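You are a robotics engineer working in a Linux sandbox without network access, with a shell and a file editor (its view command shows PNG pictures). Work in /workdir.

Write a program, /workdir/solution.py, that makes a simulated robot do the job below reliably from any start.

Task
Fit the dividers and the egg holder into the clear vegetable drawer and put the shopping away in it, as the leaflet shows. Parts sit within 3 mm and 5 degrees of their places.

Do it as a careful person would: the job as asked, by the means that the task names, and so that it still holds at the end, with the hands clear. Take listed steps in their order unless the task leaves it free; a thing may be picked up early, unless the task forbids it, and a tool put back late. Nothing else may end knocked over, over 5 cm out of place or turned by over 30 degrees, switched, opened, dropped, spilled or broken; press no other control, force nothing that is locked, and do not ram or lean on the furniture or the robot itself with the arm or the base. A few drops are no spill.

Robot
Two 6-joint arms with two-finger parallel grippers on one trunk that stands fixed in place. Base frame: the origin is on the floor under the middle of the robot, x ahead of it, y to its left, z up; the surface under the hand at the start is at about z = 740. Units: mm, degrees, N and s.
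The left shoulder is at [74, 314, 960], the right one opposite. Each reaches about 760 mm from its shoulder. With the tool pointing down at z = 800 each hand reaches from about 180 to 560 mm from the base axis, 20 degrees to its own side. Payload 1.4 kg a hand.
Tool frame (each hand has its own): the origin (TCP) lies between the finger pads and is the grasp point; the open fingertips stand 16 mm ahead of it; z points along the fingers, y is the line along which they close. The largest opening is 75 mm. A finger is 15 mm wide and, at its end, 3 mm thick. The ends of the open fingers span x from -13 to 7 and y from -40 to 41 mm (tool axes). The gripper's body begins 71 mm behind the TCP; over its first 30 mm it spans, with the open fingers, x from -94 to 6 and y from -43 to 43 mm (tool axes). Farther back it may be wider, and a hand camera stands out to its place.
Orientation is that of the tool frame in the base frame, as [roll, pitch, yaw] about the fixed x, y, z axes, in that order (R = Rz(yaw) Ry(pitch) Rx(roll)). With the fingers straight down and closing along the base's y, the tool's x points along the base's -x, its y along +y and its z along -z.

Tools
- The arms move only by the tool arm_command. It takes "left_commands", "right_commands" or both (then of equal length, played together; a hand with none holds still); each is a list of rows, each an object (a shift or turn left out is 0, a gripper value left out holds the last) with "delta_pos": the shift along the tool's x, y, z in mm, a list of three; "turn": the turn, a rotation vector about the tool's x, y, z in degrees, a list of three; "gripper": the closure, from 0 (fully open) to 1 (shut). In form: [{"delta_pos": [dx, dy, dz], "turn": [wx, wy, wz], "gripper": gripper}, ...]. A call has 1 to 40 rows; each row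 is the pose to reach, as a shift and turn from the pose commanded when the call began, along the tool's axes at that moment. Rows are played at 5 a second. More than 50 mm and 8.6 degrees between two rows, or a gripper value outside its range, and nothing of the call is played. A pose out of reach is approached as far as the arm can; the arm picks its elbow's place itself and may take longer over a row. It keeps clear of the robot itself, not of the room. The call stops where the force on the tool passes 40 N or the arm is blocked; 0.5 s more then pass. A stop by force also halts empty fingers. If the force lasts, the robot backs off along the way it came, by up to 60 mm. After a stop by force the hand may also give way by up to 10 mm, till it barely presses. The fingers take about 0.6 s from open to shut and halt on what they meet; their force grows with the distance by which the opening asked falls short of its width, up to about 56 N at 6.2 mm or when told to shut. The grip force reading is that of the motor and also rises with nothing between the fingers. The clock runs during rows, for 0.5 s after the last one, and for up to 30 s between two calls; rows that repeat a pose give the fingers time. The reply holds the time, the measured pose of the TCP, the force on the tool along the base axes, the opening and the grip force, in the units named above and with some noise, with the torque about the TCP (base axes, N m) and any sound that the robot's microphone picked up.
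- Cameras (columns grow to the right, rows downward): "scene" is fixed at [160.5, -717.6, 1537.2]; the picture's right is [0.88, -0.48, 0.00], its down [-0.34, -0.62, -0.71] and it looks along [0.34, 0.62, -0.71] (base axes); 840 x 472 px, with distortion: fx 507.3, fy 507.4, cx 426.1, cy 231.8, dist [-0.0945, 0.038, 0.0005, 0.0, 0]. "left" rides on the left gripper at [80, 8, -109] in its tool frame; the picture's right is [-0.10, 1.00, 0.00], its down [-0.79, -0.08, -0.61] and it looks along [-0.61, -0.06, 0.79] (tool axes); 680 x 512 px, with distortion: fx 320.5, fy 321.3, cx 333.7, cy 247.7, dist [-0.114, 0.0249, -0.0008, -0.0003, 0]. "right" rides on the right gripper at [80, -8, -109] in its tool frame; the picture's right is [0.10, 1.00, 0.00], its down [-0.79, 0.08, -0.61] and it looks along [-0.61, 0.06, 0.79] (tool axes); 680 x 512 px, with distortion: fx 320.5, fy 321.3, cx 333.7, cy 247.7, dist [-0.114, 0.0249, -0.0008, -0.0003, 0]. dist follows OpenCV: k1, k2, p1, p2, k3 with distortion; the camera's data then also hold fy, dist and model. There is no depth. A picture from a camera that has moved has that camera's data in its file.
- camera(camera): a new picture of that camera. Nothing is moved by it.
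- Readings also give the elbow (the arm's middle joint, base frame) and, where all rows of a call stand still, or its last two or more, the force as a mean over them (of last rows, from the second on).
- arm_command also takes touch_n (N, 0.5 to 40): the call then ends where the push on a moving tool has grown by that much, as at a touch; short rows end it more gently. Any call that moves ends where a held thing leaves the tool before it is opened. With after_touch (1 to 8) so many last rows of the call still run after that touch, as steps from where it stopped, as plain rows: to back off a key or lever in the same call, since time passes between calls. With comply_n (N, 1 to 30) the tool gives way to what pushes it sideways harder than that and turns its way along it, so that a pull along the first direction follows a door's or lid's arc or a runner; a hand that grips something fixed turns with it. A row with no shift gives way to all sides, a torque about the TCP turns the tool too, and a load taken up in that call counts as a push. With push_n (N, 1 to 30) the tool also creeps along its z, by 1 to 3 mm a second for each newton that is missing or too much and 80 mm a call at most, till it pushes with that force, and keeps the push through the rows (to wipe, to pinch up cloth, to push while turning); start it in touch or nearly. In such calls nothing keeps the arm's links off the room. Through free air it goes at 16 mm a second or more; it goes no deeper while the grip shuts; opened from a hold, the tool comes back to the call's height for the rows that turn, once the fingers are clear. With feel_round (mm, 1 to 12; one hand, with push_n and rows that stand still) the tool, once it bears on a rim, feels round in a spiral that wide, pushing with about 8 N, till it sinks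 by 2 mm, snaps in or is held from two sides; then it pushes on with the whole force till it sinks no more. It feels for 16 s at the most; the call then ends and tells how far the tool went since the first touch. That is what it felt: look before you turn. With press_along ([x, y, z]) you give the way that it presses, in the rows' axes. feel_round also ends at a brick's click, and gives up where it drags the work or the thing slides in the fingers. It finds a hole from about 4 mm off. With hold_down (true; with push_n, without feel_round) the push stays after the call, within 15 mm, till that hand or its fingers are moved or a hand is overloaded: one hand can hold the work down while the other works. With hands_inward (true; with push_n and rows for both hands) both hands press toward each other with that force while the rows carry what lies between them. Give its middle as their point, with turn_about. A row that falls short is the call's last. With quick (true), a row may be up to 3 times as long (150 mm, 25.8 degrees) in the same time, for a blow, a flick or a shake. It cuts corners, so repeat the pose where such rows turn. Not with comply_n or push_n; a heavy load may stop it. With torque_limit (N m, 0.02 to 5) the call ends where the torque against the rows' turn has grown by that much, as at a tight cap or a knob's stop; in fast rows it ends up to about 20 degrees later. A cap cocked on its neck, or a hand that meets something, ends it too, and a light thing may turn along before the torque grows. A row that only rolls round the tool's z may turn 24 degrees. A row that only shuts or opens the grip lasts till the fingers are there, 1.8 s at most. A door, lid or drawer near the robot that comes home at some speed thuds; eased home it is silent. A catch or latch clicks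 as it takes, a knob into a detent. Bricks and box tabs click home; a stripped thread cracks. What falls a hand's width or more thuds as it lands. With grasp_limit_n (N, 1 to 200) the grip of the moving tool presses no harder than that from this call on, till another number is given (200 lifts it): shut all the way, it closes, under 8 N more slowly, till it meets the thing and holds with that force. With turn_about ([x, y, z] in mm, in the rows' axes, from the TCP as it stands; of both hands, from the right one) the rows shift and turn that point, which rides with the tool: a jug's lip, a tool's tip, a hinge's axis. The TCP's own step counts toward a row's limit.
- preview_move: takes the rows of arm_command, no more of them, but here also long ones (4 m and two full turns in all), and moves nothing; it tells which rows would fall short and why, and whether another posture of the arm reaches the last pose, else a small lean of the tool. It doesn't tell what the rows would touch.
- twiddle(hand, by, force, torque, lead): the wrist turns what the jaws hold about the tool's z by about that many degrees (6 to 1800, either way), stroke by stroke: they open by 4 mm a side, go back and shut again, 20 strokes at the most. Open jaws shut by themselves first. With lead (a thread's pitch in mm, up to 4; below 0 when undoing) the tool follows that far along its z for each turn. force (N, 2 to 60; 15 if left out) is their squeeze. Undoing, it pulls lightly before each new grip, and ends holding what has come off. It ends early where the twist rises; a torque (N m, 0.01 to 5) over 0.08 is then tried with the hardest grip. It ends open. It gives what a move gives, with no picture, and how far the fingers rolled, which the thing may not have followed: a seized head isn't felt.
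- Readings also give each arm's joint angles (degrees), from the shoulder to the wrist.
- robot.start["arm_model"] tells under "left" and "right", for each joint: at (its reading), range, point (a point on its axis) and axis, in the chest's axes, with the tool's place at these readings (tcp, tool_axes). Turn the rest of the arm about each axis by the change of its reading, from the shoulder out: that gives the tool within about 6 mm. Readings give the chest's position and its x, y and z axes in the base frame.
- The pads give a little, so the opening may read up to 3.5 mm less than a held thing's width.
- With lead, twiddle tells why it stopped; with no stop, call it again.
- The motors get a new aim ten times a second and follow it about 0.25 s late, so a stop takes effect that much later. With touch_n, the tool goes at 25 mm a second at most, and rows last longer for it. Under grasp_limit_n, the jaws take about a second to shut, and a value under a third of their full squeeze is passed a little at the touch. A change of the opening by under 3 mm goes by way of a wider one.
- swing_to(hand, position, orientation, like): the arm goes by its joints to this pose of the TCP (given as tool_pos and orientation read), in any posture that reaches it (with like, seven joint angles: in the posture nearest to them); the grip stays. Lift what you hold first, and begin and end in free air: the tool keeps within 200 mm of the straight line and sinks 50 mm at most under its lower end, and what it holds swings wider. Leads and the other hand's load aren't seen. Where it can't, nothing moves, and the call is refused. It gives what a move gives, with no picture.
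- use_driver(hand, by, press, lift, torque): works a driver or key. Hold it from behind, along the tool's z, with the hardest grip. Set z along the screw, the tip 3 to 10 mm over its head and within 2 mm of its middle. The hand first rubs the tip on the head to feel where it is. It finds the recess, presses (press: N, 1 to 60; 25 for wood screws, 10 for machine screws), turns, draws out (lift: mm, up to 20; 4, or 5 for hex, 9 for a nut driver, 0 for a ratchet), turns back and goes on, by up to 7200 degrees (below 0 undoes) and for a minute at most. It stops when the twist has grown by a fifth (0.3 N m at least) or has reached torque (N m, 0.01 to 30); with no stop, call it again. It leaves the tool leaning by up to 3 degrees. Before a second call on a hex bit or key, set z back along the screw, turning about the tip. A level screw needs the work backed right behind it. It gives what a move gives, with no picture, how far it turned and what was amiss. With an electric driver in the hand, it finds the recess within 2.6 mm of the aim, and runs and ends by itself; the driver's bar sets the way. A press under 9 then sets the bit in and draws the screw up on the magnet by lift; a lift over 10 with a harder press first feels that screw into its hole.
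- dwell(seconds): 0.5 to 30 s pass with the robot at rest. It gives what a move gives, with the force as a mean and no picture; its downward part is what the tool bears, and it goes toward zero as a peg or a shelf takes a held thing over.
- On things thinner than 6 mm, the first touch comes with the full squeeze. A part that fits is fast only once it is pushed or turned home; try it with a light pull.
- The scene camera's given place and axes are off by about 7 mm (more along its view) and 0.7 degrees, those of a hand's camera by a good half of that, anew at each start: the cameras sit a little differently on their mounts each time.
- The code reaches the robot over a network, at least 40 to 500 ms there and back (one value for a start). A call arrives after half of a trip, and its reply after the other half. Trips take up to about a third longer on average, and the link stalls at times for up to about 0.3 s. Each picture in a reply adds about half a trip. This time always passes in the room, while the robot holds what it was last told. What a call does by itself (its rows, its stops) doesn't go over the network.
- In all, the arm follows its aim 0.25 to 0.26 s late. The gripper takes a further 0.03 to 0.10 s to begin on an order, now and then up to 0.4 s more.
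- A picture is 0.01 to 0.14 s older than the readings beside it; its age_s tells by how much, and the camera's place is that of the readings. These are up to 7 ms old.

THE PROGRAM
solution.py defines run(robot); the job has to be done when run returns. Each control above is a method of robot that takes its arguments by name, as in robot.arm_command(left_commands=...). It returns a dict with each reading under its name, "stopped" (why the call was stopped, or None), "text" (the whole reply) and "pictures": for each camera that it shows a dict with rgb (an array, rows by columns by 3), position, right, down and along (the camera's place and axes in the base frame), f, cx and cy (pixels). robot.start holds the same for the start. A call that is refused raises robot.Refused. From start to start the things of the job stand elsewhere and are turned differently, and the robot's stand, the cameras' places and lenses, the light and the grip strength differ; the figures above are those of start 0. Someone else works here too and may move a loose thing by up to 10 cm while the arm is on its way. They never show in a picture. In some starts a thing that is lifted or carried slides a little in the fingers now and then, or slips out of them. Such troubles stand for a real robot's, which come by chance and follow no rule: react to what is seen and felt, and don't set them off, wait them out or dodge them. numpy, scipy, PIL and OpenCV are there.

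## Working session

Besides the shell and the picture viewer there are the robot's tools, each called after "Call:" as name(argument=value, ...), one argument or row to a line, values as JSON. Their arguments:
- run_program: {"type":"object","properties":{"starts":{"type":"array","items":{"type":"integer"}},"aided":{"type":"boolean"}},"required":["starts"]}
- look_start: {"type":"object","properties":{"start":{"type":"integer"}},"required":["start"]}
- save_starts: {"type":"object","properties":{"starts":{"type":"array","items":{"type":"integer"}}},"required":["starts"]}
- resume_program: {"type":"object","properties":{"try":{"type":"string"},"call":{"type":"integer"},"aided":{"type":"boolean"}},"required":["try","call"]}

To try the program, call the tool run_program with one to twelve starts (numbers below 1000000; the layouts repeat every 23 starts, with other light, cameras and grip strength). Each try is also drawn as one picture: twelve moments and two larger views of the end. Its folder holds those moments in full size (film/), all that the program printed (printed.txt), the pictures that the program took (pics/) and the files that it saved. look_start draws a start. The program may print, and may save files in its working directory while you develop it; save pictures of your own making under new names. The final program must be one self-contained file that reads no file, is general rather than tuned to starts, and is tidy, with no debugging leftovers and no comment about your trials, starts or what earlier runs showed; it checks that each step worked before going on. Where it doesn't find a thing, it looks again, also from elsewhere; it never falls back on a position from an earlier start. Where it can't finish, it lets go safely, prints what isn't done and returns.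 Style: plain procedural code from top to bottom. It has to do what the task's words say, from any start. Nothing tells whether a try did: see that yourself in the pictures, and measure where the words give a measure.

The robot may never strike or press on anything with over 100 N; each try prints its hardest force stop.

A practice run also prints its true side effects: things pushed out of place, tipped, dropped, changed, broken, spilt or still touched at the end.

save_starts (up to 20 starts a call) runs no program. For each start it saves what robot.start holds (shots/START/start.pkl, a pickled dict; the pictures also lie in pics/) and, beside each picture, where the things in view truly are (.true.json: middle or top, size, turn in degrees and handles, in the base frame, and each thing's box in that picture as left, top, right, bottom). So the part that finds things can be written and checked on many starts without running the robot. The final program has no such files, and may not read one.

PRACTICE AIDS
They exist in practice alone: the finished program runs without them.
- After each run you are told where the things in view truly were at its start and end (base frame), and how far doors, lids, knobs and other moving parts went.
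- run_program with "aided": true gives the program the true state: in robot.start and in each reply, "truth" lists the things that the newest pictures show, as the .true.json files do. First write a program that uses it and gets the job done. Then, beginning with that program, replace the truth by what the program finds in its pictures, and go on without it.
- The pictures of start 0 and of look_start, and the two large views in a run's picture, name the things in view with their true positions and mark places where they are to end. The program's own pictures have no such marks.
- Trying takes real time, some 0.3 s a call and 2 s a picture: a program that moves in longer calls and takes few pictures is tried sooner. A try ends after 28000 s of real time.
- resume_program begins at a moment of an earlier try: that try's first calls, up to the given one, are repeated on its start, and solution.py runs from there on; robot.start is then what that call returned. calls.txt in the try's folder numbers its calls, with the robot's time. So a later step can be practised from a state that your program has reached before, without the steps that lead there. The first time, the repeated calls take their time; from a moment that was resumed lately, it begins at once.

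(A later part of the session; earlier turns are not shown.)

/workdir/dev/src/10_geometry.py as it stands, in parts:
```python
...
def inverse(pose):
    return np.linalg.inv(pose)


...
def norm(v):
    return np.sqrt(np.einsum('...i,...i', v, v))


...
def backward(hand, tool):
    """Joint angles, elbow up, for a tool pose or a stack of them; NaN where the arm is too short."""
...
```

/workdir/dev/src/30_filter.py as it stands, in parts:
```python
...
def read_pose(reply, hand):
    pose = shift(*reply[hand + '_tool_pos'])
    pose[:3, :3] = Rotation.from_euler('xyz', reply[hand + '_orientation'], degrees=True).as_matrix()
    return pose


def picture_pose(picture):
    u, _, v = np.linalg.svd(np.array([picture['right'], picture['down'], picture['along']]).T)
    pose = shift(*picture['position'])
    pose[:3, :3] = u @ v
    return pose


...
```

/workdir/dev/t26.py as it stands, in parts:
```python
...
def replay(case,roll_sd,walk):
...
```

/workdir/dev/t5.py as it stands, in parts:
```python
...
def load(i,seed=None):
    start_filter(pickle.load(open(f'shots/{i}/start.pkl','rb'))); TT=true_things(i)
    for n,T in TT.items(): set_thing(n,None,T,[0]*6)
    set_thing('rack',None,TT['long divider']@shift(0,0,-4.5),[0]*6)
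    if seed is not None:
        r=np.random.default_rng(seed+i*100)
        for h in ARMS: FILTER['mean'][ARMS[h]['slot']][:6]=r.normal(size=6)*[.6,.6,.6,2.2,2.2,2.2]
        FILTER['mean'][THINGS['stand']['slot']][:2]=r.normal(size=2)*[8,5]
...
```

```bash
cd /workdir; cat > /tmp/t.py <<'EOF'
exec(open('/workdir/dev/replay.py').read().split("if __name__")[0])
tot=0
for d in sorted(glob.glob('/workdir/runs/02[345]_start*')):
    L=pickle.load(open(d+'/log.pkl','rb')); out=[]
    for k,v in enumerate(L['views']):
        cam=v['camera'].split()[0]
        if cam=='scene' or v['play']==0: continue
        p=L['plays'][v['play']-1]; tot+=1
        T=picture_pose(v['picture'])@inverse(v['state']['things'][cam+' camera']['base']); R=read_pose(p['reply'],cam)
        dd=norm(T[:3,3]-R[:3,3])
        if dd>1.5: out.append('v%d %.1f q%s'%(k,dd,backward(cam,T)[1:5].round().astype(int).tolist()))
    print(d[-12:],len(L['views']),out)
print(tot)
EOF
python3 /tmp/t.py
```

```text
/023_start69 175 ['v111 1.6 q[64, 38, 61, 47]', 'v113 1.5 q[70, 30, 65, 48]', 'v116 1.5 q[56, 48, 61, 70]', 'v117 1.5 q[59, 57, 50, 70]', 'v144 1.8 q[63, 42, 62, 88]']
/023_start70 161 ['v15 2.1 q[35, 53, 74, 96]', 'v45 1.6 q[43, 74, 55, 84]', 'v114 2.7 q[43, 74, 58, 58]', 'v115 1.5 q[47, 80, 47, 59]', 'v116 1.7 q[48, 79, 48, 60]', 'v117 1.8 q[46, 70, 59, 61]', 'v120 1.7 q[49, 64, 62, 96]', 'v122 2.3 q[53, 71, 51, 96]', 'v123 1.6 q[49, 70, 57, 96]', 'v126 1.6 q[50, 61, 77, 73]', 'v127 1.6 q[54, 69, 65, 73]', 'v128 1.6 q[54, 69, 65, 73]', 'v129 1.9 q[53, 69, 66, 73]', 'v130 1.5 q[55, 55, 78, 73]', 'v136 2.0 q[14, 118, 48, 90]', 'v137 1.6 q[19, 122, 41, 90]']
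/023_start71 189 ['v22 1.5 q[9, 119, 33, 54]', 'v23 2.2 q[13, 124, 24, 54]', 'v36 1.5 q[62, 36, 66, 53]', 'v56 1.6 q[35, 78, 58, 85]', 'v57 1.7 q[37, 84, 49, 85]', 'v108 2.3 q[55, 63, 36, 91]', 'v130 1.5 q[50, 64, 69, 46]', 'v131 1.7 q[54, 71, 58, 47]', 'v132 1.9 q[50, 66, 66, 47]', 'v134 2.1 q[52, 66, 52, 91]', 'v135 1.7 q[54, 53, 77, 87]', 'v136 1.6 q[57, 63, 64, 86]', 'v137 2.0 q[55, 53, 75, 86]', 'v138 1.7 q[35, 89, 48, 92]', 'v140 1.5 q[54, 51, 67, 95]', 'v141 2.0 q[56, 61, 54, 94]', 'v143 1.7 q[56, 61, 55, 94]', 'v144 1.7 q[53, 60, 59, 94]', 'v155 1.7 q[59, 50, 36, 67]', 'v157 1.6 q[65, 31, 53, 60]', 'v159 1.5 q[66, 30, 53, 60]', 'v160 1.6 q[66, 30, 53, 60]', 'v162 1.6 q[66, 38, 45, 60]']
/023_start75 171 ['v12 1.8 q[34, 60, 73, 72]', 'v16 2.1 q[7, 121, 38, 52]', 'v17 2.2 q[11, 127, 29, 53]', 'v18 2.2 q[56, 45, 64, 53]', 'v25 2.0 q[1, 127, 39, 63]', 'v26 2.0 q[5, 132, 30, 63]', 'v35 2.1 q[24, 94, 52, 84]', 'v36 2.0 q[27, 98, 44, 85]', 'v43 2.3 q[-3, 127, 53, 76]', 'v44 1.9 q[1, 133, 43, 76]', 'v76 1.7 q[58, 47, 44, 119]', 'v96 2.1 q[48, 70, 68, 42]', 'v97 1.8 q[49, 68, 72, 40]', 'v98 2.0 q[56, 73, 62, 38]', 'v99 2.1 q[56, 73, 62, 38]', 'v100 2.1 q[53, 66, 71, 38]', 'v103 2.0 q[39, 82, 33, 70]', 'v104 1.9 q[41, 75, 41, 76]', 'v105 2.1 q[47, 79, 32, 77]', 'v106 1.8 q[44, 76, 39, 79]', 'v107 2.3 q[62, 38, 78, 97]', 'v108 2.3 q[63, 47, 68, 96]', 'v109 1.8 q[52, 56, 69, 87]', 'v110 1.7 q[55, 65, 56, 87]', 'v111 2.0 q[53, 61, 63, 87]', 'v114 2.1 q[44, 68, 62, 71]', 'v115 2.1 q[49, 75, 50, 71]', 'v116 1.8 q[48, 66, 61, 72]', 'v118 1.6 q[76, 41, -1, 85]', 'v124 2.3 q[44, 72, 56, 100]', 'v125 2.9 q[46, 76, 49, 99]', 'v134 1.9 q[62, 42, 41, 76]', 'v135 3.1 q[63, 49, 34, 76]', 'v136 2.0 q[64, 29, 60, 64]', 'v138 1.9 q[64, 30, 58, 64]', 'v139 3.3 q[62, 43, 47, 63]', 'v140 2.0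 q[62, 44, 46, 64]', 'v141 2.2 q[57, 47, 46, 63]']
/023_start77 367 ['v4 1.5 q[34, 59, 73, 72]', 'v12 1.7 q[35, 59, 73, 72]', 'v17 1.7 q[15, 122, 21, 53]', 'v28 1.9 q[16, 111, 17, 62]', 'v29 1.7 q[20, 115, 9, 62]', 'v45 1.9 q[53, 46, 55, 77]', 'v46 2.7 q[53, 54, 47, 77]', 'v102 2.3 q[33, 61, 70, 70]', 'v143 1.7 q[43, 86, 3, 51]', 'v144 2.0 q[42, 84, 9, 52]', 'v145 1.6 q[40, 89, 2, 47]', 'v146 1.6 q[48, 92, -8, 47]', 'v147 1.8 q[44, 93, -5, 47]', 'v151 2.1 q[64, 33, 73, 58]', 'v152 2.3 q[56, 45, 73, 63]', 'v153 2.3 q[59, 55, 61, 65]', 'v154 2.1 q[59, 55, 61, 65]', 'v155 2.2 q[58, 55, 61, 65]', 'v156 2.4 q[58, 55, 61, 65]', 'v157 2.6 q[60, 44, 71, 65]', 'v160 2.2 q[66, 31, 74, 58]', 'v161 2.3 q[66, 45, 59, 58]', 'v162 2.3 q[66, 43, 61, 59]', 'v163 2.3 q[66, 43, 61, 59]', 'v164 1.8 q[66, 42, 62, 60]', 'v165 8.1 q[-9223372036854775808, -9223372036854775808, -9223372036854775808, 60]', 'v170 1.8 q[56, 64, 38, 76]', 'v174 1.9 q[57, 49, 45, 71]', 'v175 1.8 q[62, 53, 37, 72]', 'v176 2.0 q[59, 48, 44, 73]', 'v177 1.5 q[41, 78, 58, 79]', 'v178 1.6 q[44, 81, 52, 79]', 'v189 1.6 q[64, 30, 73, 93]', 'v272 1.9 q[25, 79, 63, 107]', 'v294 1.8 q[33, 61, 69, 71]', 'v297 1.6 q[34, 55, 71, 95]', 'v315 1.6 q[33, 62, 69, 70]', 'v318 1.5 q[35, 54, 71, 95]', 'v340 1.5 q[41, 84, 47, 94]', 'v343 1.6 q[37, 81, 53, 94]', 'v348 1.6 q[41, 85, 46, 94]', 'v352 1.5 q[41, 83, 47, 94]']
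/023_start82 164 ['v12 1.5 q[34, 59, 73, 72]', 'v16 1.6 q[4, 123, 38, 65]', 'v17 1.7 q[8, 127, 29, 65]', 'v18 1.7 q[54, 45, 73, 62]', 'v20 1.7 q[55, 39, 78, 57]', 'v28 1.7 q[-1, 127, 39, 71]', 'v29 1.9 q[2, 133, 29, 71]', 'v36 1.8 q[29, 86, 57, 85]', 'v37 1.6 q[32, 92, 48, 85]', 'v45 1.8 q[-10, 134, 53, 81]', 'v102 1.6 q[37, 103, 9, 67]', 'v104 1.5 q[33, 100, 18, 70]', 'v105 2.5 q[56, 52, 65, 88]', 'v106 2.4 q[59, 54, 60, 88]', 'v107 1.7 q[49, 65, 77, 88]', 'v108 1.8 q[53, 72, 65, 88]', 'v109 1.6 q[51, 63, 75, 88]', 'v110 1.6 q[34, 98, 16, 124]', 'v116 1.7 q[38, 83, 59, 54]', 'v117 1.9 q[44, 89, 47, 53]', 'v118 1.7 q[44, 89, 47, 53]', 'v119 1.8 q[41, 81, 58, 53]', 'v124 1.7 q[57, 49, 63, 83]', 'v125 1.6 q[61, 49, 59, 83]', 'v133 1.7 q[47, 77, 53, 76]', 'v134 1.9 q[45, 74, 57, 77]', 'v146 1.9 q[2, 143, 39, 65]']
/023_start89 177 ['v35 1.6 q[25, 103, 46, 81]', 'v45 1.5 q[2, 122, 55, 105]', 'v46 1.8 q[7, 127, 46, 105]', 'v105 1.7 q[50, 59, 77, 59]', 'v109 1.6 q[55, 55, 77, 62]', 'v110 1.8 q[45, 69, 60, 95]', 'v114 1.6 q[54, 57, 76, 82]', 'v118 1.7 q[59, 57, 60, 104]', 'v136 1.7 q[47, 67, 58, 105]']
/023_start91 236 ['v12 2.1 q[35, 58, 73, 72]', 'v25 2.4 q[7, 124, 15, 55]', 'v26 2.2 q[11, 129, 6, 55]', 'v51 1.8 q[9, 109, 19, 71]', 'v52 1.8 q[9, 109, 19, 71]', 'v53 1.8 q[9, 109, 19, 71]', 'v54 1.7 q[9, 109, 19, 71]', 'v55 1.8 q[10, 109, 19, 71]', 'v56 1.8 q[10, 109, 19, 71]', 'v57 1.8 q[10, 109, 19, 71]', 'v58 2.2 q[2, 124, 41, 66]', 'v59 2.2 q[6, 129, 32, 66]', 'v82 3.1 q[66, 48, 21, 75]', 'v111 1.6 q[61, 72, 49, 43]', 'v117 1.7 q[36, 96, 35, 108]', 'v121 2.3 q[55, 59, 28, 60]', 'v122 2.2 q[65, 37, 51, 61]', 'v123 2.2 q[67, 47, 38, 60]', 'v124 2.0 q[63, 46, 42, 60]', 'v127 2.5 q[74, 23, 79, 33]', 'v128 2.2 q[67, 29, 71, 47]', 'v129 2.5 q[72, 34, 64, 52]', 'v130 2.2 q[73, 30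, 67, 52]', 'v131 2.4 q[76, 16, 77, 52]', 'v132 1.7 q[22, 110, 30, 80]', 'v134 2.8 q[67, 29, 63, 83]', 'v135 2.3 q[67, 42, 50, 83]', 'v136 2.1 q[61, 47, 51, 83]', 'v138 2.4 q[76, 41, 2, 80]', 'v149 1.6 q[47, 68, 64, 90]', 'v150 2.1 q[52, 74, 54, 89]', 'v153 1.6 q[48, 66, 65, 89]', 'v154 1.9 q[51, 71, 59, 89]', 'v155 1.7 q[39, 82, 58, 89]', 'v156 1.9 q[45, 87, 48, 90]', 'v159 2.1 q[38, 83, 58, 89]', 'v160 2.1 q[42, 86, 52, 89]', 'v161 2.0 q[47, 68, 65, 89]', 'v162 1.8 q[52, 74, 53, 89]', 'v163 2.0 q[52, 74, 54, 90]', 'v164 1.9 q[52, 74, 53, 90]', 'v167 1.9 q[48, 67, 65, 89]', 'v168 1.8 q[50, 71, 58, 89]', 'v169 1.6 q[39, 82, 59, 90]', 'v170 1.7 q[45, 87, 48, 89]', 'v175 2.0 q[47, 68, 65, 89]', 'v176 2.2 q[52, 74, 54, 89]', 'v179 2.0 q[48, 67, 65, 89]', 'v180 2.2 q[50, 71, 59, 89]', 'v181 1.8 q[40, 81, 59, 90]', 'v182 2.2 q[45, 87, 47, 90]', 'v225 1.9 q[63, 40, 64, 69]', 'v226 2.0 q[36, 89, 53, 49]', 'v227 1.9 q[40, 92, 46, 49]', 'v228 2.5 q[65, 34, 70, 49]', 'v229 2.5 q[65, 33, 72, 48]', 'v230 2.4 q[66, 46, 58, 49]', 'v231 2.4 q[64, 38, 67, 50]', 'v235 1.7 q[34, 73, 49, 71]']
024_start100 25 ['v4 2.0 q[34, 59, 73, 72]', 'v12 2.3 q[34, 60, 73, 72]', 'v13 1.7 q[37, 53, 66, 87]', 'v15 1.6 q[36, 53, 74, 96]', 'v20 1.9 q[17, 127, 9, 38]', 'v22 1.8 q[26, 131, 0, 38]']
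024_start105 37 ['v12 1.7 q[35, 58, 73, 72]', 'v19 2.3 q[60, 45, 77, 91]', 'v20 2.4 q[61, 52, 69, 91]', 'v21 2.1 q[54, 57, 71, 90]', 'v22 1.6 q[58, 64, 61, 90]', 'v25 2.4 q[52, 60, 70, 91]', 'v26 1.9 q[54, 64, 64, 90]', 'v27 1.7 q[58, 49, 75, 91]', 'v28 1.9 q[61, 57, 64, 91]', 'v29 1.7 q[61, 58, 63, 91]']
024_start112 35 ['v24 1.9 q[54, 55, 73, 90]', 'v25 1.6 q[56, 61, 65, 90]', 'v26 1.7 q[46, 70, 66, 90]', 'v27 1.7 q[50, 77, 54, 90]']
024_start114 41 ['v12 1.6 q[33, 61, 72, 72]', 'v27 1.7 q[40, 109, -15, 93]', 'v30 1.8 q[62, 40, 78, 89]', 'v31 2.1 q[62, 48, 69, 89]', 'v32 1.8 q[26, 102, 52, 89]', 'v33 1.7 q[34, 108, 38, 89]']
024_start121 37 ['v12 1.6 q[34, 59, 73, 72]']
024_start135 35 ['v24 2.1 q[55, 51, 76, 95]', 'v25 1.8 q[57, 59, 67, 95]', 'v26 2.0 q[46, 68, 67, 95]', 'v27 1.8 q[51, 76, 55, 95]', 'v30 1.5 q[73, 43, 2, 84]']
/024_start98 36 ['v12 1.7 q[34, 59, 73, 72]']
025_start101 185 ['v16 1.9 q[6, 119, 40, 69]', 'v17 2.0 q[10, 124, 31, 69]', 'v18 2.1 q[57, 41, 72, 67]', 'v25 2.1 q[-1, 127, 36, 70]', 'v26 1.6 q[3, 132, 28, 70]', 'v35 1.8 q[31, 85, 56, 84]', 'v36 1.7 q[33, 89, 49, 84]', 'v45 1.8 q[-11, 135, 52, 75]', 'v46 2.0 q[-7, 141, 42, 75]', 'v101 2.2 q[42, 76, 66, 44]', 'v102 1.6 q[31, 102, 13, 47]', 'v104 1.6 q[35, 103, 7, 48]', 'v106 1.9 q[38, 71, 58, 74]', 'v112 1.7 q[39, 79, 57, 59]', 'v113 2.1 q[45, 84, 46, 61]', 'v114 1.7 q[44, 75, 57, 62]', 'v115 2.4 q[56, 53, 57, 90]', 'v116 2.3 q[61, 52, 52, 90]', 'v124 1.6 q[45, 84, 30, 77]', 'v126 1.6 q[52, 59, 63, 85]', 'v127 1.9 q[55, 61, 58, 85]', 'v128 1.8 q[43, 73, 56, 89]', 'v129 1.9 q[48, 79, 44, 89]', 'v130 1.6 q[43, 79, 49, 88]', 'v136 1.9 q[27, 100, 54, 91]', 'v137 1.7 q[31, 103, 47, 91]', 'v141 1.9 q[62, 41, 50, 76]', 'v142 1.9 q[62, 48, 42, 76]', 'v143 1.5 q[61, 32, 63, 70]', 'v144 1.7 q[61, 47, 48, 70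]', 'v157 1.6 q[17, 131, -9, 138]', 'v158 1.8 q[29, 134, -23, 138]']
025_start102 455 ['v12 1.9 q[35, 59, 73, 72]', 'v16 2.0 q[5, 122, 42, 73]', 'v17 2.4 q[9, 125, 34, 73]', 'v18 2.2 q[56, 44, 74, 69]', 'v20 2.2 q[61, 32, 84, 70]', 'v29 2.1 q[64, 29, 85, 69]', 'v39 2.4 q[61, 33, 82, 70]', 'v48 2.0 q[6, 118, 47, 73]', 'v50 2.4 q[6, 117, 47, 73]', 'v52 2.4 q[6, 117, 47, 73]', 'v55 2.1 q[6, 118, 47, 73]', 'v57 2.1 q[6, 118, 47, 73]', 'v59 2.2 q[6, 118, 47, 73]', 'v62 2.3 q[6, 118, 47, 73]', 'v64 2.5 q[6, 118, 47, 73]', 'v66 2.3 q[6, 118, 47, 73]', 'v69 2.3 q[5, 118, 47, 73]', 'v71 2.6 q[6, 118, 47, 73]', 'v73 2.3 q[5, 118, 47, 73]', 'v76 2.3 q[6, 118, 47, 73]', 'v78 1.9 q[5, 118, 47, 73]', 'v80 2.4 q[5, 118, 47, 73]', 'v83 2.1 q[6, 118, 47, 73]', 'v85 2.1 q[5, 118, 47, 73]', 'v87 2.3 q[5, 118, 47, 73]', 'v90 2.2 q[5, 118, 47, 73]', 'v92 2.1 q[5, 118, 47, 73]', 'v94 2.2 q[5, 118, 47, 73]', 'v97 2.1 q[5, 118, 47, 73]', 'v99 2.1 q[5, 118, 47, 73]', 'v101 2.3 q[5, 118, 47, 73]', 'v104 2.0 q[5, 118, 47, 73]', 'v106 2.3 q[5, 118, 47, 73]', 'v108 2.3 q[5, 118, 47, 73]', 'v111 2.0 q[5, 118, 47, 73]', 'v113 1.9 q[5, 118, 47, 73]', 'v115 2.0 q[5, 118, 47, 73]', 'v118 2.0 q[5, 118, 47, 73]', 'v120 2.3 q[5, 118, 47, 73]', 'v122 2.5 q[5, 118, 47, 73]', 'v125 2.2 q[5, 118, 47, 73]', 'v127 2.3 q[5, 118, 47, 73]', 'v129 2.0 q[5, 118, 46, 73]', 'v132 2.4 q[6, 118, 47, 73]', 'v134 2.6 q[5, 118, 47, 73]', 'v136 2.1 q[5, 118, 47, 73]', 'v139 2.2 q[5, 118, 47, 73]', 'v141 2.1 q[5, 118, 46, 73]', 'v143 2.2 q[5, 118, 46, 73]', 'v146 2.1 q[5, 118, 47, 73]', 'v148 2.5 q[5, 118, 47, 73]', 'v150 2.4 q[5, 118, 47, 73]', 'v153 2.2 q[5, 118, 47, 73]', 'v155 2.4 q[5, 118, 47, 73]', 'v157 2.4 q[5, 118, 47, 73]', 'v160 2.3 q[5, 118, 47, 73]', 'v162 2.5 q[5, 118, 46, 73]', 'v164 2.2 q[5, 118, 47, 73]', 'v167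 2.0 q[5, 118, 47, 73]', 'v169 2.4 q[5, 118, 47, 73]', 'v171 2.4 q[5, 118, 47, 73]', 'v174 2.3 q[5, 118, 47, 73]', 'v176 2.1 q[5, 118, 47, 73]', 'v178 2.0 q[5, 118, 47, 73]', 'v181 2.3 q[5, 118, 47, 73]', 'v183 2.3 q[5, 118, 46, 73]', 'v185 2.3 q[5, 118, 47, 73]', 'v188 2.3 q[5, 119, 46, 73]', 'v190 2.3 q[5, 118, 47, 73]', 'v192 2.1 q[5, 118, 47, 73]', 'v195 2.1 q[5, 119, 46, 73]', 'v197 2.1 q[5, 119, 47, 73]', 'v199 2.1 q[5, 119, 47, 73]', 'v202 2.2 q[5, 118, 46, 73]', 'v204 1.9 q[5, 118, 47, 73]', 'v206 1.9 q[5, 118, 47, 73]', 'v209 2.3 q[5, 118, 46, 73]', 'v211 2.4 q[5, 118, 47, 73]', 'v213 2.4 q[5, 118, 47, 73]', 'v216 2.4 q[5, 118, 47, 73]', 'v218 2.1 q[5, 118, 46, 73]', 'v220 2.2 q[5, 119, 46, 73]', 'v223 2.4 q[5, 118, 47, 73]', 'v225 2.3 q[5, 118, 46, 73]', 'v227 2.4 q[5, 118, 46, 73]', 'v230 2.5 q[5, 118, 47, 73]', 'v232 2.0 q[5, 118, 47, 73]', 'v234 2.2 q[5, 118, 47, 73]', 'v241 2.2 q[6, 118, 47, 73]', 'v243 2.2 q[5, 118, 47, 73]', 'v245 2.2 q[5, 118, 47, 73]', 'v248 2.0 q[5, 118, 47, 73]', 'v250 2.1 q[5, 118, 47, 73]', 'v252 2.1 q[5, 118, 46, 73]', 'v255 2.4 q[5, 118, 47, 73]', 'v257 2.2 q[5, 118, 47, 73]', 'v259 2.1 q[5, 118, 47, 73]', 'v262 2.2 q[5, 118, 47, 73]', 'v264 2.2 q[5, 118, 47, 73]', 'v266 2.2 q[5, 118, 47, 73]', 'v269 2.2 q[5, 118, 47, 73]', 'v271 2.4 q[5, 118, 47, 73]', 'v273 2.3 q[5, 118, 47, 73]', 'v276 2.3 q[5, 118, 47, 73]', 'v278 2.3 q[5, 118, 47, 73]', 'v280 2.3 q[5, 118, 47, 73]', 'v283 2.1 q[5, 118, 47, 73]', 'v285 2.0 q[5, 118, 47, 73]', 'v287 2.0 q[5, 118, 47, 73]', 'v290 2.1 q[5, 118, 47, 73]', 'v292 2.2 q[5, 119, 47, 73]', 'v294 2.3 q[5, 119, 47, 73]', 'v297 2.3 q[5, 118, 47, 73]', 'v299 2.5 q[5, 118, 47, 73]', 'v301 2.1 q[5, 118, 47, 73]', 'v304 2.2 q[5, 118, 47, 73]', 'v306 2.3 q[5, 119, 46, 73]', 'v308 2.4 q[5, 118, 47, 73]', 'v311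 2.2 q[5, 118, 46, 73]', 'v313 2.4 q[5, 118, 47, 73]', 'v315 2.1 q[5, 118, 47, 73]', 'v318 2.5 q[5, 118, 47, 73]', 'v320 2.3 q[5, 118, 47, 73]', 'v322 2.3 q[5, 118, 47, 73]', 'v325 2.0 q[5, 118, 47, 73]', 'v327 2.1 q[5, 118, 47, 73]', 'v329 2.1 q[5, 118, 47, 73]', 'v332 2.0 q[5, 118, 47, 73]', 'v334 2.3 q[5, 118, 47, 73]', 'v336 2.0 q[5, 118, 47, 73]', 'v339 2.1 q[5, 118, 46, 73]', 'v341 2.2 q[5, 118, 46, 73]', 'v343 2.4 q[5, 118, 47, 73]', 'v346 2.3 q[5, 118, 47, 73]', 'v348 2.2 q[5, 118, 47, 73]', 'v350 2.3 q[5, 119, 47, 73]', 'v353 2.1 q[5, 118, 47, 73]', 'v355 2.3 q[5, 118, 46, 73]', 'v357 2.3 q[5, 118, 47, 73]', 'v360 2.1 q[5, 118, 47, 73]', 'v362 2.3 q[5, 118, 47, 73]', 'v364 2.5 q[5, 118, 47, 73]', 'v367 2.3 q[5, 118, 47, 73]', 'v369 2.1 q[5, 118, 47, 73]', 'v371 2.2 q[5, 118, 47, 73]', 'v374 2.3 q[5, 119, 46, 73]', 'v376 2.2 q[5, 119, 47, 73]', 'v378 2.3 q[5, 118, 47, 73]', 'v381 2.1 q[5, 118, 47, 74]', 'v383 2.4 q[5, 118, 47, 73]', 'v385 2.4 q[5, 118, 47, 73]', 'v388 2.0 q[5, 118, 47, 73]', 'v390 2.2 q[5, 118, 47, 73]', 'v392 2.3 q[5, 118, 47, 73]', 'v395 2.1 q[5, 118, 47, 73]', 'v397 2.2 q[5, 118, 47, 73]', 'v399 2.3 q[5, 118, 47, 73]', 'v402 2.3 q[5, 118, 47, 73]', 'v404 2.4 q[5, 118, 47, 73]', 'v406 2.5 q[5, 118, 47, 73]', 'v409 2.1 q[5, 119, 46, 73]', 'v411 2.2 q[5, 119, 46, 73]', 'v413 2.2 q[5, 119, 47, 73]', 'v416 1.9 q[5, 118, 47, 73]', 'v418 2.2 q[5, 118, 47, 73]', 'v420 2.1 q[4, 118, 47, 73]', 'v423 2.5 q[5, 118, 47, 73]', 'v425 2.4 q[5, 118, 47, 73]', 'v427 2.4 q[5, 118, 47, 73]', 'v434 2.4 q[5, 118, 47, 73]', 'v436 2.0 q[5, 118, 47, 73]', 'v438 2.1 q[5, 118, 47, 73]', 'v441 2.3 q[5, 118, 47, 73]', 'v443 2.5 q[5, 118, 47, 73]', 'v445 2.3 q[5, 118, 47, 73]', 'v448 2.4 q[5, 119, 47, 73]', 'v450 2.1 q[5, 118, 47, 73]', 'v452 2.3 q[5, 118, 47, 73]']
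025_start103 446 ['v4 1.7 q[34, 60, 73, 72]', 'v12 2.5 q[34, 59, 73, 72]', 'v16 2.3 q[9, 114, 34, 73]', 'v17 2.1 q[13, 119, 26, 73]', 'v18 2.2 q[52, 49, 65, 68]', 'v25 2.5 q[57, 41, 70, 66]', 'v30 2.2 q[60, 32, 76, 70]', 'v38 1.5 q[24, 80, 60, 84]', 'v39 2.1 q[15, 105, 44, 76]', 'v41 2.4 q[15, 105, 44, 76]', 'v43 2.1 q[15, 105, 44, 76]', 'v46 2.3 q[15, 105, 44, 76]', 'v48 2.2 q[15, 105, 44, 76]', 'v50 2.3 q[15, 105, 44, 76]', 'v53 2.1 q[15, 105, 44, 76]', 'v55 2.3 q[15, 105, 44, 76]', 'v57 2.4 q[15, 105, 44, 76]', 'v60 2.1 q[15, 105, 44, 76]', 'v62 2.0 q[15, 105, 44, 76]', 'v64 2.4 q[15, 105, 44, 76]', 'v67 2.0 q[15, 105, 44, 76]', 'v69 2.3 q[15, 105, 44, 76]', 'v71 2.3 q[15, 105, 44, 76]', 'v74 2.3 q[15, 105, 44, 76]', 'v76 2.2 q[15, 105, 44, 76]', 'v78 2.0 q[15, 105, 44, 76]', 'v81 2.1 q[15, 105, 44, 76]', 'v83 1.9 q[15, 105, 44, 76]', 'v85 2.2 q[15, 105, 44, 76]', 'v88 2.2 q[15, 105, 44, 76]', 'v90 2.2 q[15, 105, 44, 76]', 'v92 2.1 q[15, 105, 44, 76]', 'v95 2.2 q[15, 105, 44, 76]', 'v97 2.3 q[15, 105, 44, 76]', 'v99 2.5 q[15, 105, 44, 76]', 'v102 2.2 q[15, 105, 44, 76]', 'v104 1.8 q[15, 105, 44, 76]', 'v106 2.2 q[15, 105, 44, 76]', 'v109 2.0 q[15, 105, 44, 76]', 'v111 2.3 q[15, 105, 44, 76]', 'v113 2.4 q[15, 105, 44, 76]', 'v116 2.1 q[15, 105, 44, 76]', 'v118 2.2 q[15, 105, 44, 76]', 'v120 2.1 q[15, 105, 44, 76]', 'v123 2.3 q[15, 105, 44, 76]', 'v125 2.0 q[15, 105, 44, 76]', 'v127 2.1 q[15, 105, 44, 76]', 'v130 2.4 q[15, 105, 44, 76]', 'v132 2.3 q[15, 105, 44, 76]', 'v134 2.3 q[15, 105, 44, 76]', 'v137 2.3 q[15, 105, 44, 76]', 'v139 2.2 q[15, 105, 44, 76]', 'v141 2.5 q[15, 105, 44, 76]', 'v144 2.1 q[15, 105, 44, 76]', 'v146 2.0 q[15, 105, 44, 76]', 'v148 2.2 q[15, 105, 44, 76]', 'v151 2.3 q[15, 105, 44, 76]', 'v153 2.2 q[15, 105, 44, 76]', 'v155 2.3 q[15, 105, 44, 76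]', 'v158 2.3 q[15, 105, 44, 76]', 'v160 2.2 q[15, 105, 44, 76]', 'v162 2.2 q[15, 105, 44, 76]', 'v165 2.1 q[15, 105, 44, 76]', 'v167 2.1 q[15, 105, 44, 76]', 'v169 2.2 q[15, 105, 44, 76]', 'v172 2.3 q[15, 105, 44, 76]', 'v174 2.3 q[15, 105, 44, 76]', 'v176 2.2 q[15, 105, 44, 76]', 'v179 2.4 q[15, 105, 44, 76]', 'v181 2.0 q[15, 105, 44, 76]', 'v183 2.1 q[15, 105, 44, 76]', 'v186 2.5 q[15, 105, 44, 76]', 'v188 2.0 q[15, 105, 44, 76]', 'v190 2.2 q[15, 105, 44, 76]', 'v193 2.1 q[15, 105, 44, 77]', 'v195 1.8 q[15, 105, 44, 76]', 'v197 2.5 q[15, 105, 44, 76]', 'v200 2.3 q[15, 105, 44, 76]', 'v202 2.3 q[15, 105, 44, 76]', 'v204 2.4 q[15, 105, 44, 76]', 'v207 2.2 q[15, 105, 44, 77]', 'v209 2.2 q[15, 105, 44, 76]', 'v211 2.4 q[15, 105, 44, 76]', 'v214 2.1 q[15, 105, 44, 76]', 'v216 2.1 q[15, 105, 44, 76]', 'v218 2.2 q[15, 105, 44, 76]', 'v221 2.1 q[15, 105, 44, 76]', 'v223 2.3 q[15, 105, 44, 76]', 'v225 2.1 q[15, 105, 44, 76]', 'v232 2.2 q[15, 105, 44, 76]', 'v234 2.0 q[15, 105, 44, 76]', 'v236 2.1 q[15, 105, 44, 76]', 'v239 1.9 q[15, 105, 44, 76]', 'v241 2.3 q[15, 105, 44, 76]', 'v243 1.9 q[15, 105, 44, 76]', 'v246 2.3 q[15, 105, 43, 76]', 'v248 2.3 q[15, 105, 44, 76]', 'v250 2.0 q[15, 105, 44, 76]', 'v253 2.0 q[15, 105, 44, 76]', 'v255 2.2 q[15, 105, 44, 76]', 'v257 2.3 q[15, 105, 44, 76]', 'v260 2.1 q[15, 105, 44, 76]', 'v262 2.1 q[15, 105, 44, 76]', 'v264 2.1 q[15, 105, 44, 76]', 'v267 1.9 q[15, 105, 44, 76]', 'v269 1.9 q[15, 105, 44, 76]', 'v271 1.9 q[15, 105, 44, 76]', 'v274 2.1 q[15, 105, 44, 76]', 'v276 2.2 q[15, 105, 44, 76]', 'v278 2.3 q[15, 105, 44, 76]', 'v281 2.2 q[15, 105, 44, 77]', 'v283 2.0 q[15, 105, 44, 76]', 'v285 2.0 q[15, 105, 44, 76]', 'v288 2.2 q[15, 105, 44, 76]', 'v290 2.0 q[15, 105, 44, 76]', 'v292 1.9 q[15, 105, 44, 76]', 'v295 2.0 q[15, 105, 44, 76]',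 'v297 2.0 q[15, 105, 44, 76]', 'v299 2.4 q[15, 105, 43, 76]', 'v302 2.2 q[15, 105, 44, 76]', 'v304 2.2 q[15, 105, 44, 76]', 'v306 2.3 q[15, 105, 44, 76]', 'v309 2.5 q[15, 105, 44, 76]', 'v311 2.4 q[15, 105, 44, 76]', 'v313 2.1 q[15, 105, 44, 76]', 'v316 2.2 q[15, 105, 44, 76]', 'v318 2.2 q[15, 105, 44, 76]', 'v320 2.2 q[15, 105, 44, 76]', 'v323 2.4 q[15, 105, 44, 76]', 'v325 2.0 q[15, 105, 44, 76]', 'v327 2.0 q[15, 105, 44, 76]', 'v330 1.9 q[15, 105, 44, 77]', 'v332 2.1 q[15, 105, 44, 76]', 'v334 2.0 q[15, 105, 44, 76]', 'v337 2.5 q[15, 105, 44, 76]', 'v339 2.5 q[15, 105, 44, 76]', 'v341 2.5 q[15, 105, 44, 76]', 'v344 2.2 q[15, 105, 44, 76]', 'v346 2.2 q[15, 105, 44, 76]', 'v348 2.3 q[15, 105, 44, 76]', 'v351 1.9 q[15, 105, 44, 76]', 'v353 2.0 q[15, 105, 44, 76]', 'v355 2.0 q[15, 105, 44, 76]', 'v358 2.3 q[15, 105, 44, 76]', 'v360 2.2 q[15, 105, 44, 76]', 'v362 2.1 q[15, 105, 44, 76]', 'v365 2.3 q[15, 105, 44, 76]', 'v367 2.2 q[15, 105, 44, 76]', 'v369 2.3 q[15, 105, 44, 76]', 'v372 2.2 q[15, 105, 44, 76]', 'v374 2.2 q[15, 105, 44, 76]', 'v376 2.2 q[15, 105, 44, 76]', 'v379 2.3 q[15, 105, 44, 76]', 'v381 2.2 q[15, 105, 44, 76]', 'v383 2.2 q[15, 105, 44, 76]', 'v386 2.4 q[15, 105, 44, 76]', 'v388 1.9 q[15, 105, 44, 76]', 'v390 2.0 q[15, 105, 44, 76]', 'v393 2.2 q[15, 105, 44, 76]', 'v395 1.9 q[15, 105, 44, 76]', 'v397 1.9 q[15, 105, 44, 76]', 'v400 2.3 q[15, 105, 44, 76]', 'v402 2.3 q[15, 105, 44, 76]', 'v404 2.2 q[15, 105, 44, 76]', 'v407 1.9 q[15, 105, 44, 76]', 'v409 2.1 q[15, 105, 44, 76]', 'v411 2.1 q[15, 105, 44, 76]', 'v414 2.0 q[15, 105, 44, 76]', 'v416 2.1 q[15, 105, 44, 76]', 'v418 2.0 q[15, 105, 44, 76]', 'v425 2.1 q[15, 105, 44, 76]', 'v427 2.2 q[15, 105, 44, 76]', 'v429 2.1 q[15, 105, 44, 76]', 'v432 2.3 q[15, 105, 44, 76]', 'v434 2.3 q[15, 105, 44, 76]', 'v436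 2.2 q[15, 105, 44, 76]', 'v439 2.3 q[15, 105, 44, 76]', 'v441 2.4 q[15, 105, 44, 76]', 'v443 2.2 q[15, 105, 44, 76]']
025_start104 168 ['v12 1.8 q[34, 59, 73, 72]', 'v16 1.7 q[2, 123, 34, 72]', 'v17 1.7 q[7, 127, 25, 72]', 'v18 1.5 q[53, 47, 66, 68]', 'v25 1.6 q[56, 42, 70, 68]', 'v34 2.0 q[-1, 125, 36, 78]', 'v35 1.8 q[3, 130, 27, 78]', 'v42 1.7 q[32, 82, 55, 85]', 'v43 1.8 q[34, 87, 47, 85]', 'v50 1.8 q[-17, 138, 49, 77]', 'v51 1.6 q[-13, 144, 38, 77]', 'v74 1.6 q[34, 98, 27, 72]', 'v80 2.9 q[28, 71, 62, 91]', 'v90 1.7 q[28, 99, 37, 65]', 'v120 1.6 q[37, 106, -2, 71]', 'v122 1.8 q[46, 68, 56, 85]', 'v123 1.8 q[50, 71, 51, 85]', 'v124 1.8 q[41, 76, 51, 90]', 'v125 1.8 q[46, 82, 40, 88]', 'v126 2.0 q[42, 80, 46, 89]', 'v127 1.7 q[14, 127, -3, 105]', 'v128 1.7 q[20, 130, -12, 105]', 'v129 1.8 q[36, 85, 47, 55]', 'v130 1.7 q[42, 93, 33, 54]', 'v131 1.7 q[38, 86, 44, 54]', 'v134 1.7 q[46, 66, 73, 78]', 'v135 2.0 q[51, 74, 61, 79]', 'v136 2.1 q[51, 73, 62, 79]', 'v137 1.9 q[52, 62, 74, 79]', 'v151 2.1 q[58, 49, 51, 83]']
/025_start95 164 ['v16 1.5 q[1, 125, 31, 65]', 'v17 1.7 q[6, 130, 21, 65]', 'v18 1.6 q[52, 50, 59, 62]', 'v25 1.5 q[1, 134, 23, 71]', 'v34 2.4 q[33, 90, 45, 83]', 'v41 1.7 q[-17, 138, 48, 70]', 'v49 1.5 q[16, 111, 49, 94]', 'v87 1.5 q[49, 73, 48, 93]', 'v88 1.5 q[48, 66, 59, 95]', 'v90 1.6 q[48, 71, 54, 95]', 'v93 2.1 q[42, 79, 50, 43]', 'v95 1.9 q[45, 75, 51, 45]', 'v104 1.9 q[49, 62, 71, 84]', 'v105 1.6 q[53, 71, 59, 83]', 'v106 1.6 q[51, 61, 70, 83]', 'v108 1.9 q[27, 109, 35, 96]', 'v111 1.8 q[22, 106, 42, 97]', 'v129 2.5 q[64, 29, 70, 88]', 'v130 2.4 q[66, 35, 63, 89]']
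/025_start96 150 ['v12 1.9 q[35, 58, 73, 72]', 'v27 1.9 q[6, 127, 3, 69]', 'v28 1.7 q[11, 131, -6, 69]', 'v43 1.8 q[47, 59, 46, 83]', 'v44 2.0 q[48, 66, 39, 83]', 'v65 2.1 q[61, 45, 43, 103]', 'v97 2.9 q[65, 52, 14, 87]', 'v98 2.2 q[52, 66, 18, 68]', 'v99 2.0 q[58, 69, 10, 70]', 'v100 1.9 q[51, 69, 15, 69]', 'v103 2.2 q[59, 50, 52, 42]', 'v104 2.2 q[71, 24, 72, 53]', 'v105 2.0 q[69, 43, 54, 51]', 'v106 2.6 q[74, 21, 71, 50]', 'v107 2.2 q[34, 89, 40, 76]', 'v108 2.0 q[40, 90, 33, 76]', 'v109 2.1 q[65, 33, 58, 89]', 'v110 1.6 q[65, 46, 44, 89]', 'v111 1.9 q[58, 51, 46, 89]', 'v112 2.0 q[44, 74, 63, 66]', 'v113 1.8 q[45, 79, 56, 66]', 'v114 2.0 q[61, 39, 70, 66]', 'v115 2.0 q[63, 48, 58, 66]', 'v116 2.1 q[63, 48, 59, 66]', 'v117 2.1 q[66, 32, 72, 66]', 'v118 1.9 q[22, 107, 45, 107]', 'v119 2.4 q[26, 110, 38, 107]', 'v149 1.8 q[36, 64, 56, 85]']
/025_start97 158 ['v12 1.9 q[34, 60, 73, 72]', 'v29 1.9 q[5, 123, 34, 62]', 'v30 2.2 q[9, 128, 24, 62]', 'v37 2.2 q[40, 71, 64, 86]', 'v38 2.2 q[42, 76, 57, 86]', 'v45 2.1 q[-1, 126, 52, 66]', 'v46 2.2 q[3, 132, 42, 67]', 'v63 1.7 q[43, 89, 26, 47]', 'v94 2.1 q[42, 83, 23, 68]', 'v95 2.1 q[47, 91, 8, 66]', 'v96 1.8 q[41, 91, 13, 66]', 'v97 1.7 q[54, 56, 64, 95]', 'v98 1.9 q[57, 59, 58, 95]', 'v99 2.1 q[59, 46, 71, 97]', 'v100 2.0 q[62, 55, 60, 97]', 'v101 2.4 q[57, 54, 65, 97]', 'v104 2.3 q[55, 50, 75, 65]', 'v105 2.4 q[58, 60, 63, 65]', 'v106 2.3 q[58, 60, 63, 65]', 'v107 2.4 q[59, 48, 74, 65]', 'v110 2.0 q[51, 58, 73, 75]', 'v111 2.0 q[55, 66, 61, 74]', 'v112 2.1 q[53, 57, 72, 74]', 'v137 1.5 q[37, 95, 28, 81]', 'v138 1.7 q[34, 93, 31, 79]', 'v147 1.7 q[60, 56, 37, 94]', 'v149 1.7 q[8, 123, 44, 120]']
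/025_start99 154 ['v12 1.5 q[34, 60, 73, 72]', 'v16 2.1 q[4, 124, 40, 55]', 'v17 1.5 q[8, 129, 31, 55]', 'v18 1.6 q[57, 42, 79, 53]', 'v26 1.6 q[-2, 128, 42, 66]', 'v27 1.7 q[3, 133, 33, 66]', 'v44 1.8 q[26, 93, 55, 81]', 'v45 1.8 q[28, 98, 48, 81]', 'v54 1.7 q[-7, 131, 56, 78]', 'v55 1.8 q[-3, 137, 46, 78]', 'v103 1.9 q[30, 106, 10, 49]', 'v104 1.9 q[34, 96, 28, 49]', 'v105 2.0 q[41, 100, 16, 49]', 'v106 1.7 q[41, 100, 16, 49]', 'v107 1.6 q[34, 100, 22, 49]', 'v109 1.5 q[60, 55, 37, 92]', 'v110 1.7 q[42, 74, 64, 119]', 'v111 1.9 q[47, 81, 52, 117]', 'v112 1.7 q[42, 81, 57, 116]', 'v113 1.9 q[33, 100, 14, 120]', 'v114 1.7 q[37, 102, 8, 120]', 'v115 1.9 q[40, 82, 66, 43]', 'v116 2.1 q[47, 87, 55, 42]', 'v117 1.9 q[47, 87, 56, 42]', 'v118 1.7 q[43, 80, 65, 42]', 'v119 2.5 q[22, 109, 37, 88]', 'v120 2.7 q[27, 110, 30, 87]', 'v122 1.5 q[49, 76, 69, 77]', 'v123 1.7 q[50, 65, 79, 78]', 'v134 2.1 q[56, 50, 58, 76]', 'v135 2.0 q[57, 55, 52, 76]', 'v137 2.1 q[62, 40, 62, 72]', 'v138 2.0 q[62, 41, 61, 72]', 'v139 2.2 q[57, 42, 62, 73]']
3766/tmp/t.py:11: RuntimeWarning: invalid value encountered in cast
  if dd>1.5: out.append('v%d %.1f q%s'%(k,dd,backward(cam,T)[1:5].round().astype(int).tolist()))
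```

```bash
cd /workdir && wc -l dev/src/*.py && ls runs | tail -12
```

```text
   171 dev/src/10_geometry.py
   302 dev/src/20_shapes.py
   190 dev/src/30_filter.py
   427 dev/src/40_vision.py
   324 dev/src/50_plan.py
   134 dev/src/55_places.py
   144 dev/src/60_motion.py
   183 dev/src/70_survey.py
   454 dev/src/80_job.py
  2329 total
024_start114
024_start121
024_start135
024_start98
025_start101
025_start102
025_start103
025_start104
025_start95
025_start96
025_start97
025_start99
```

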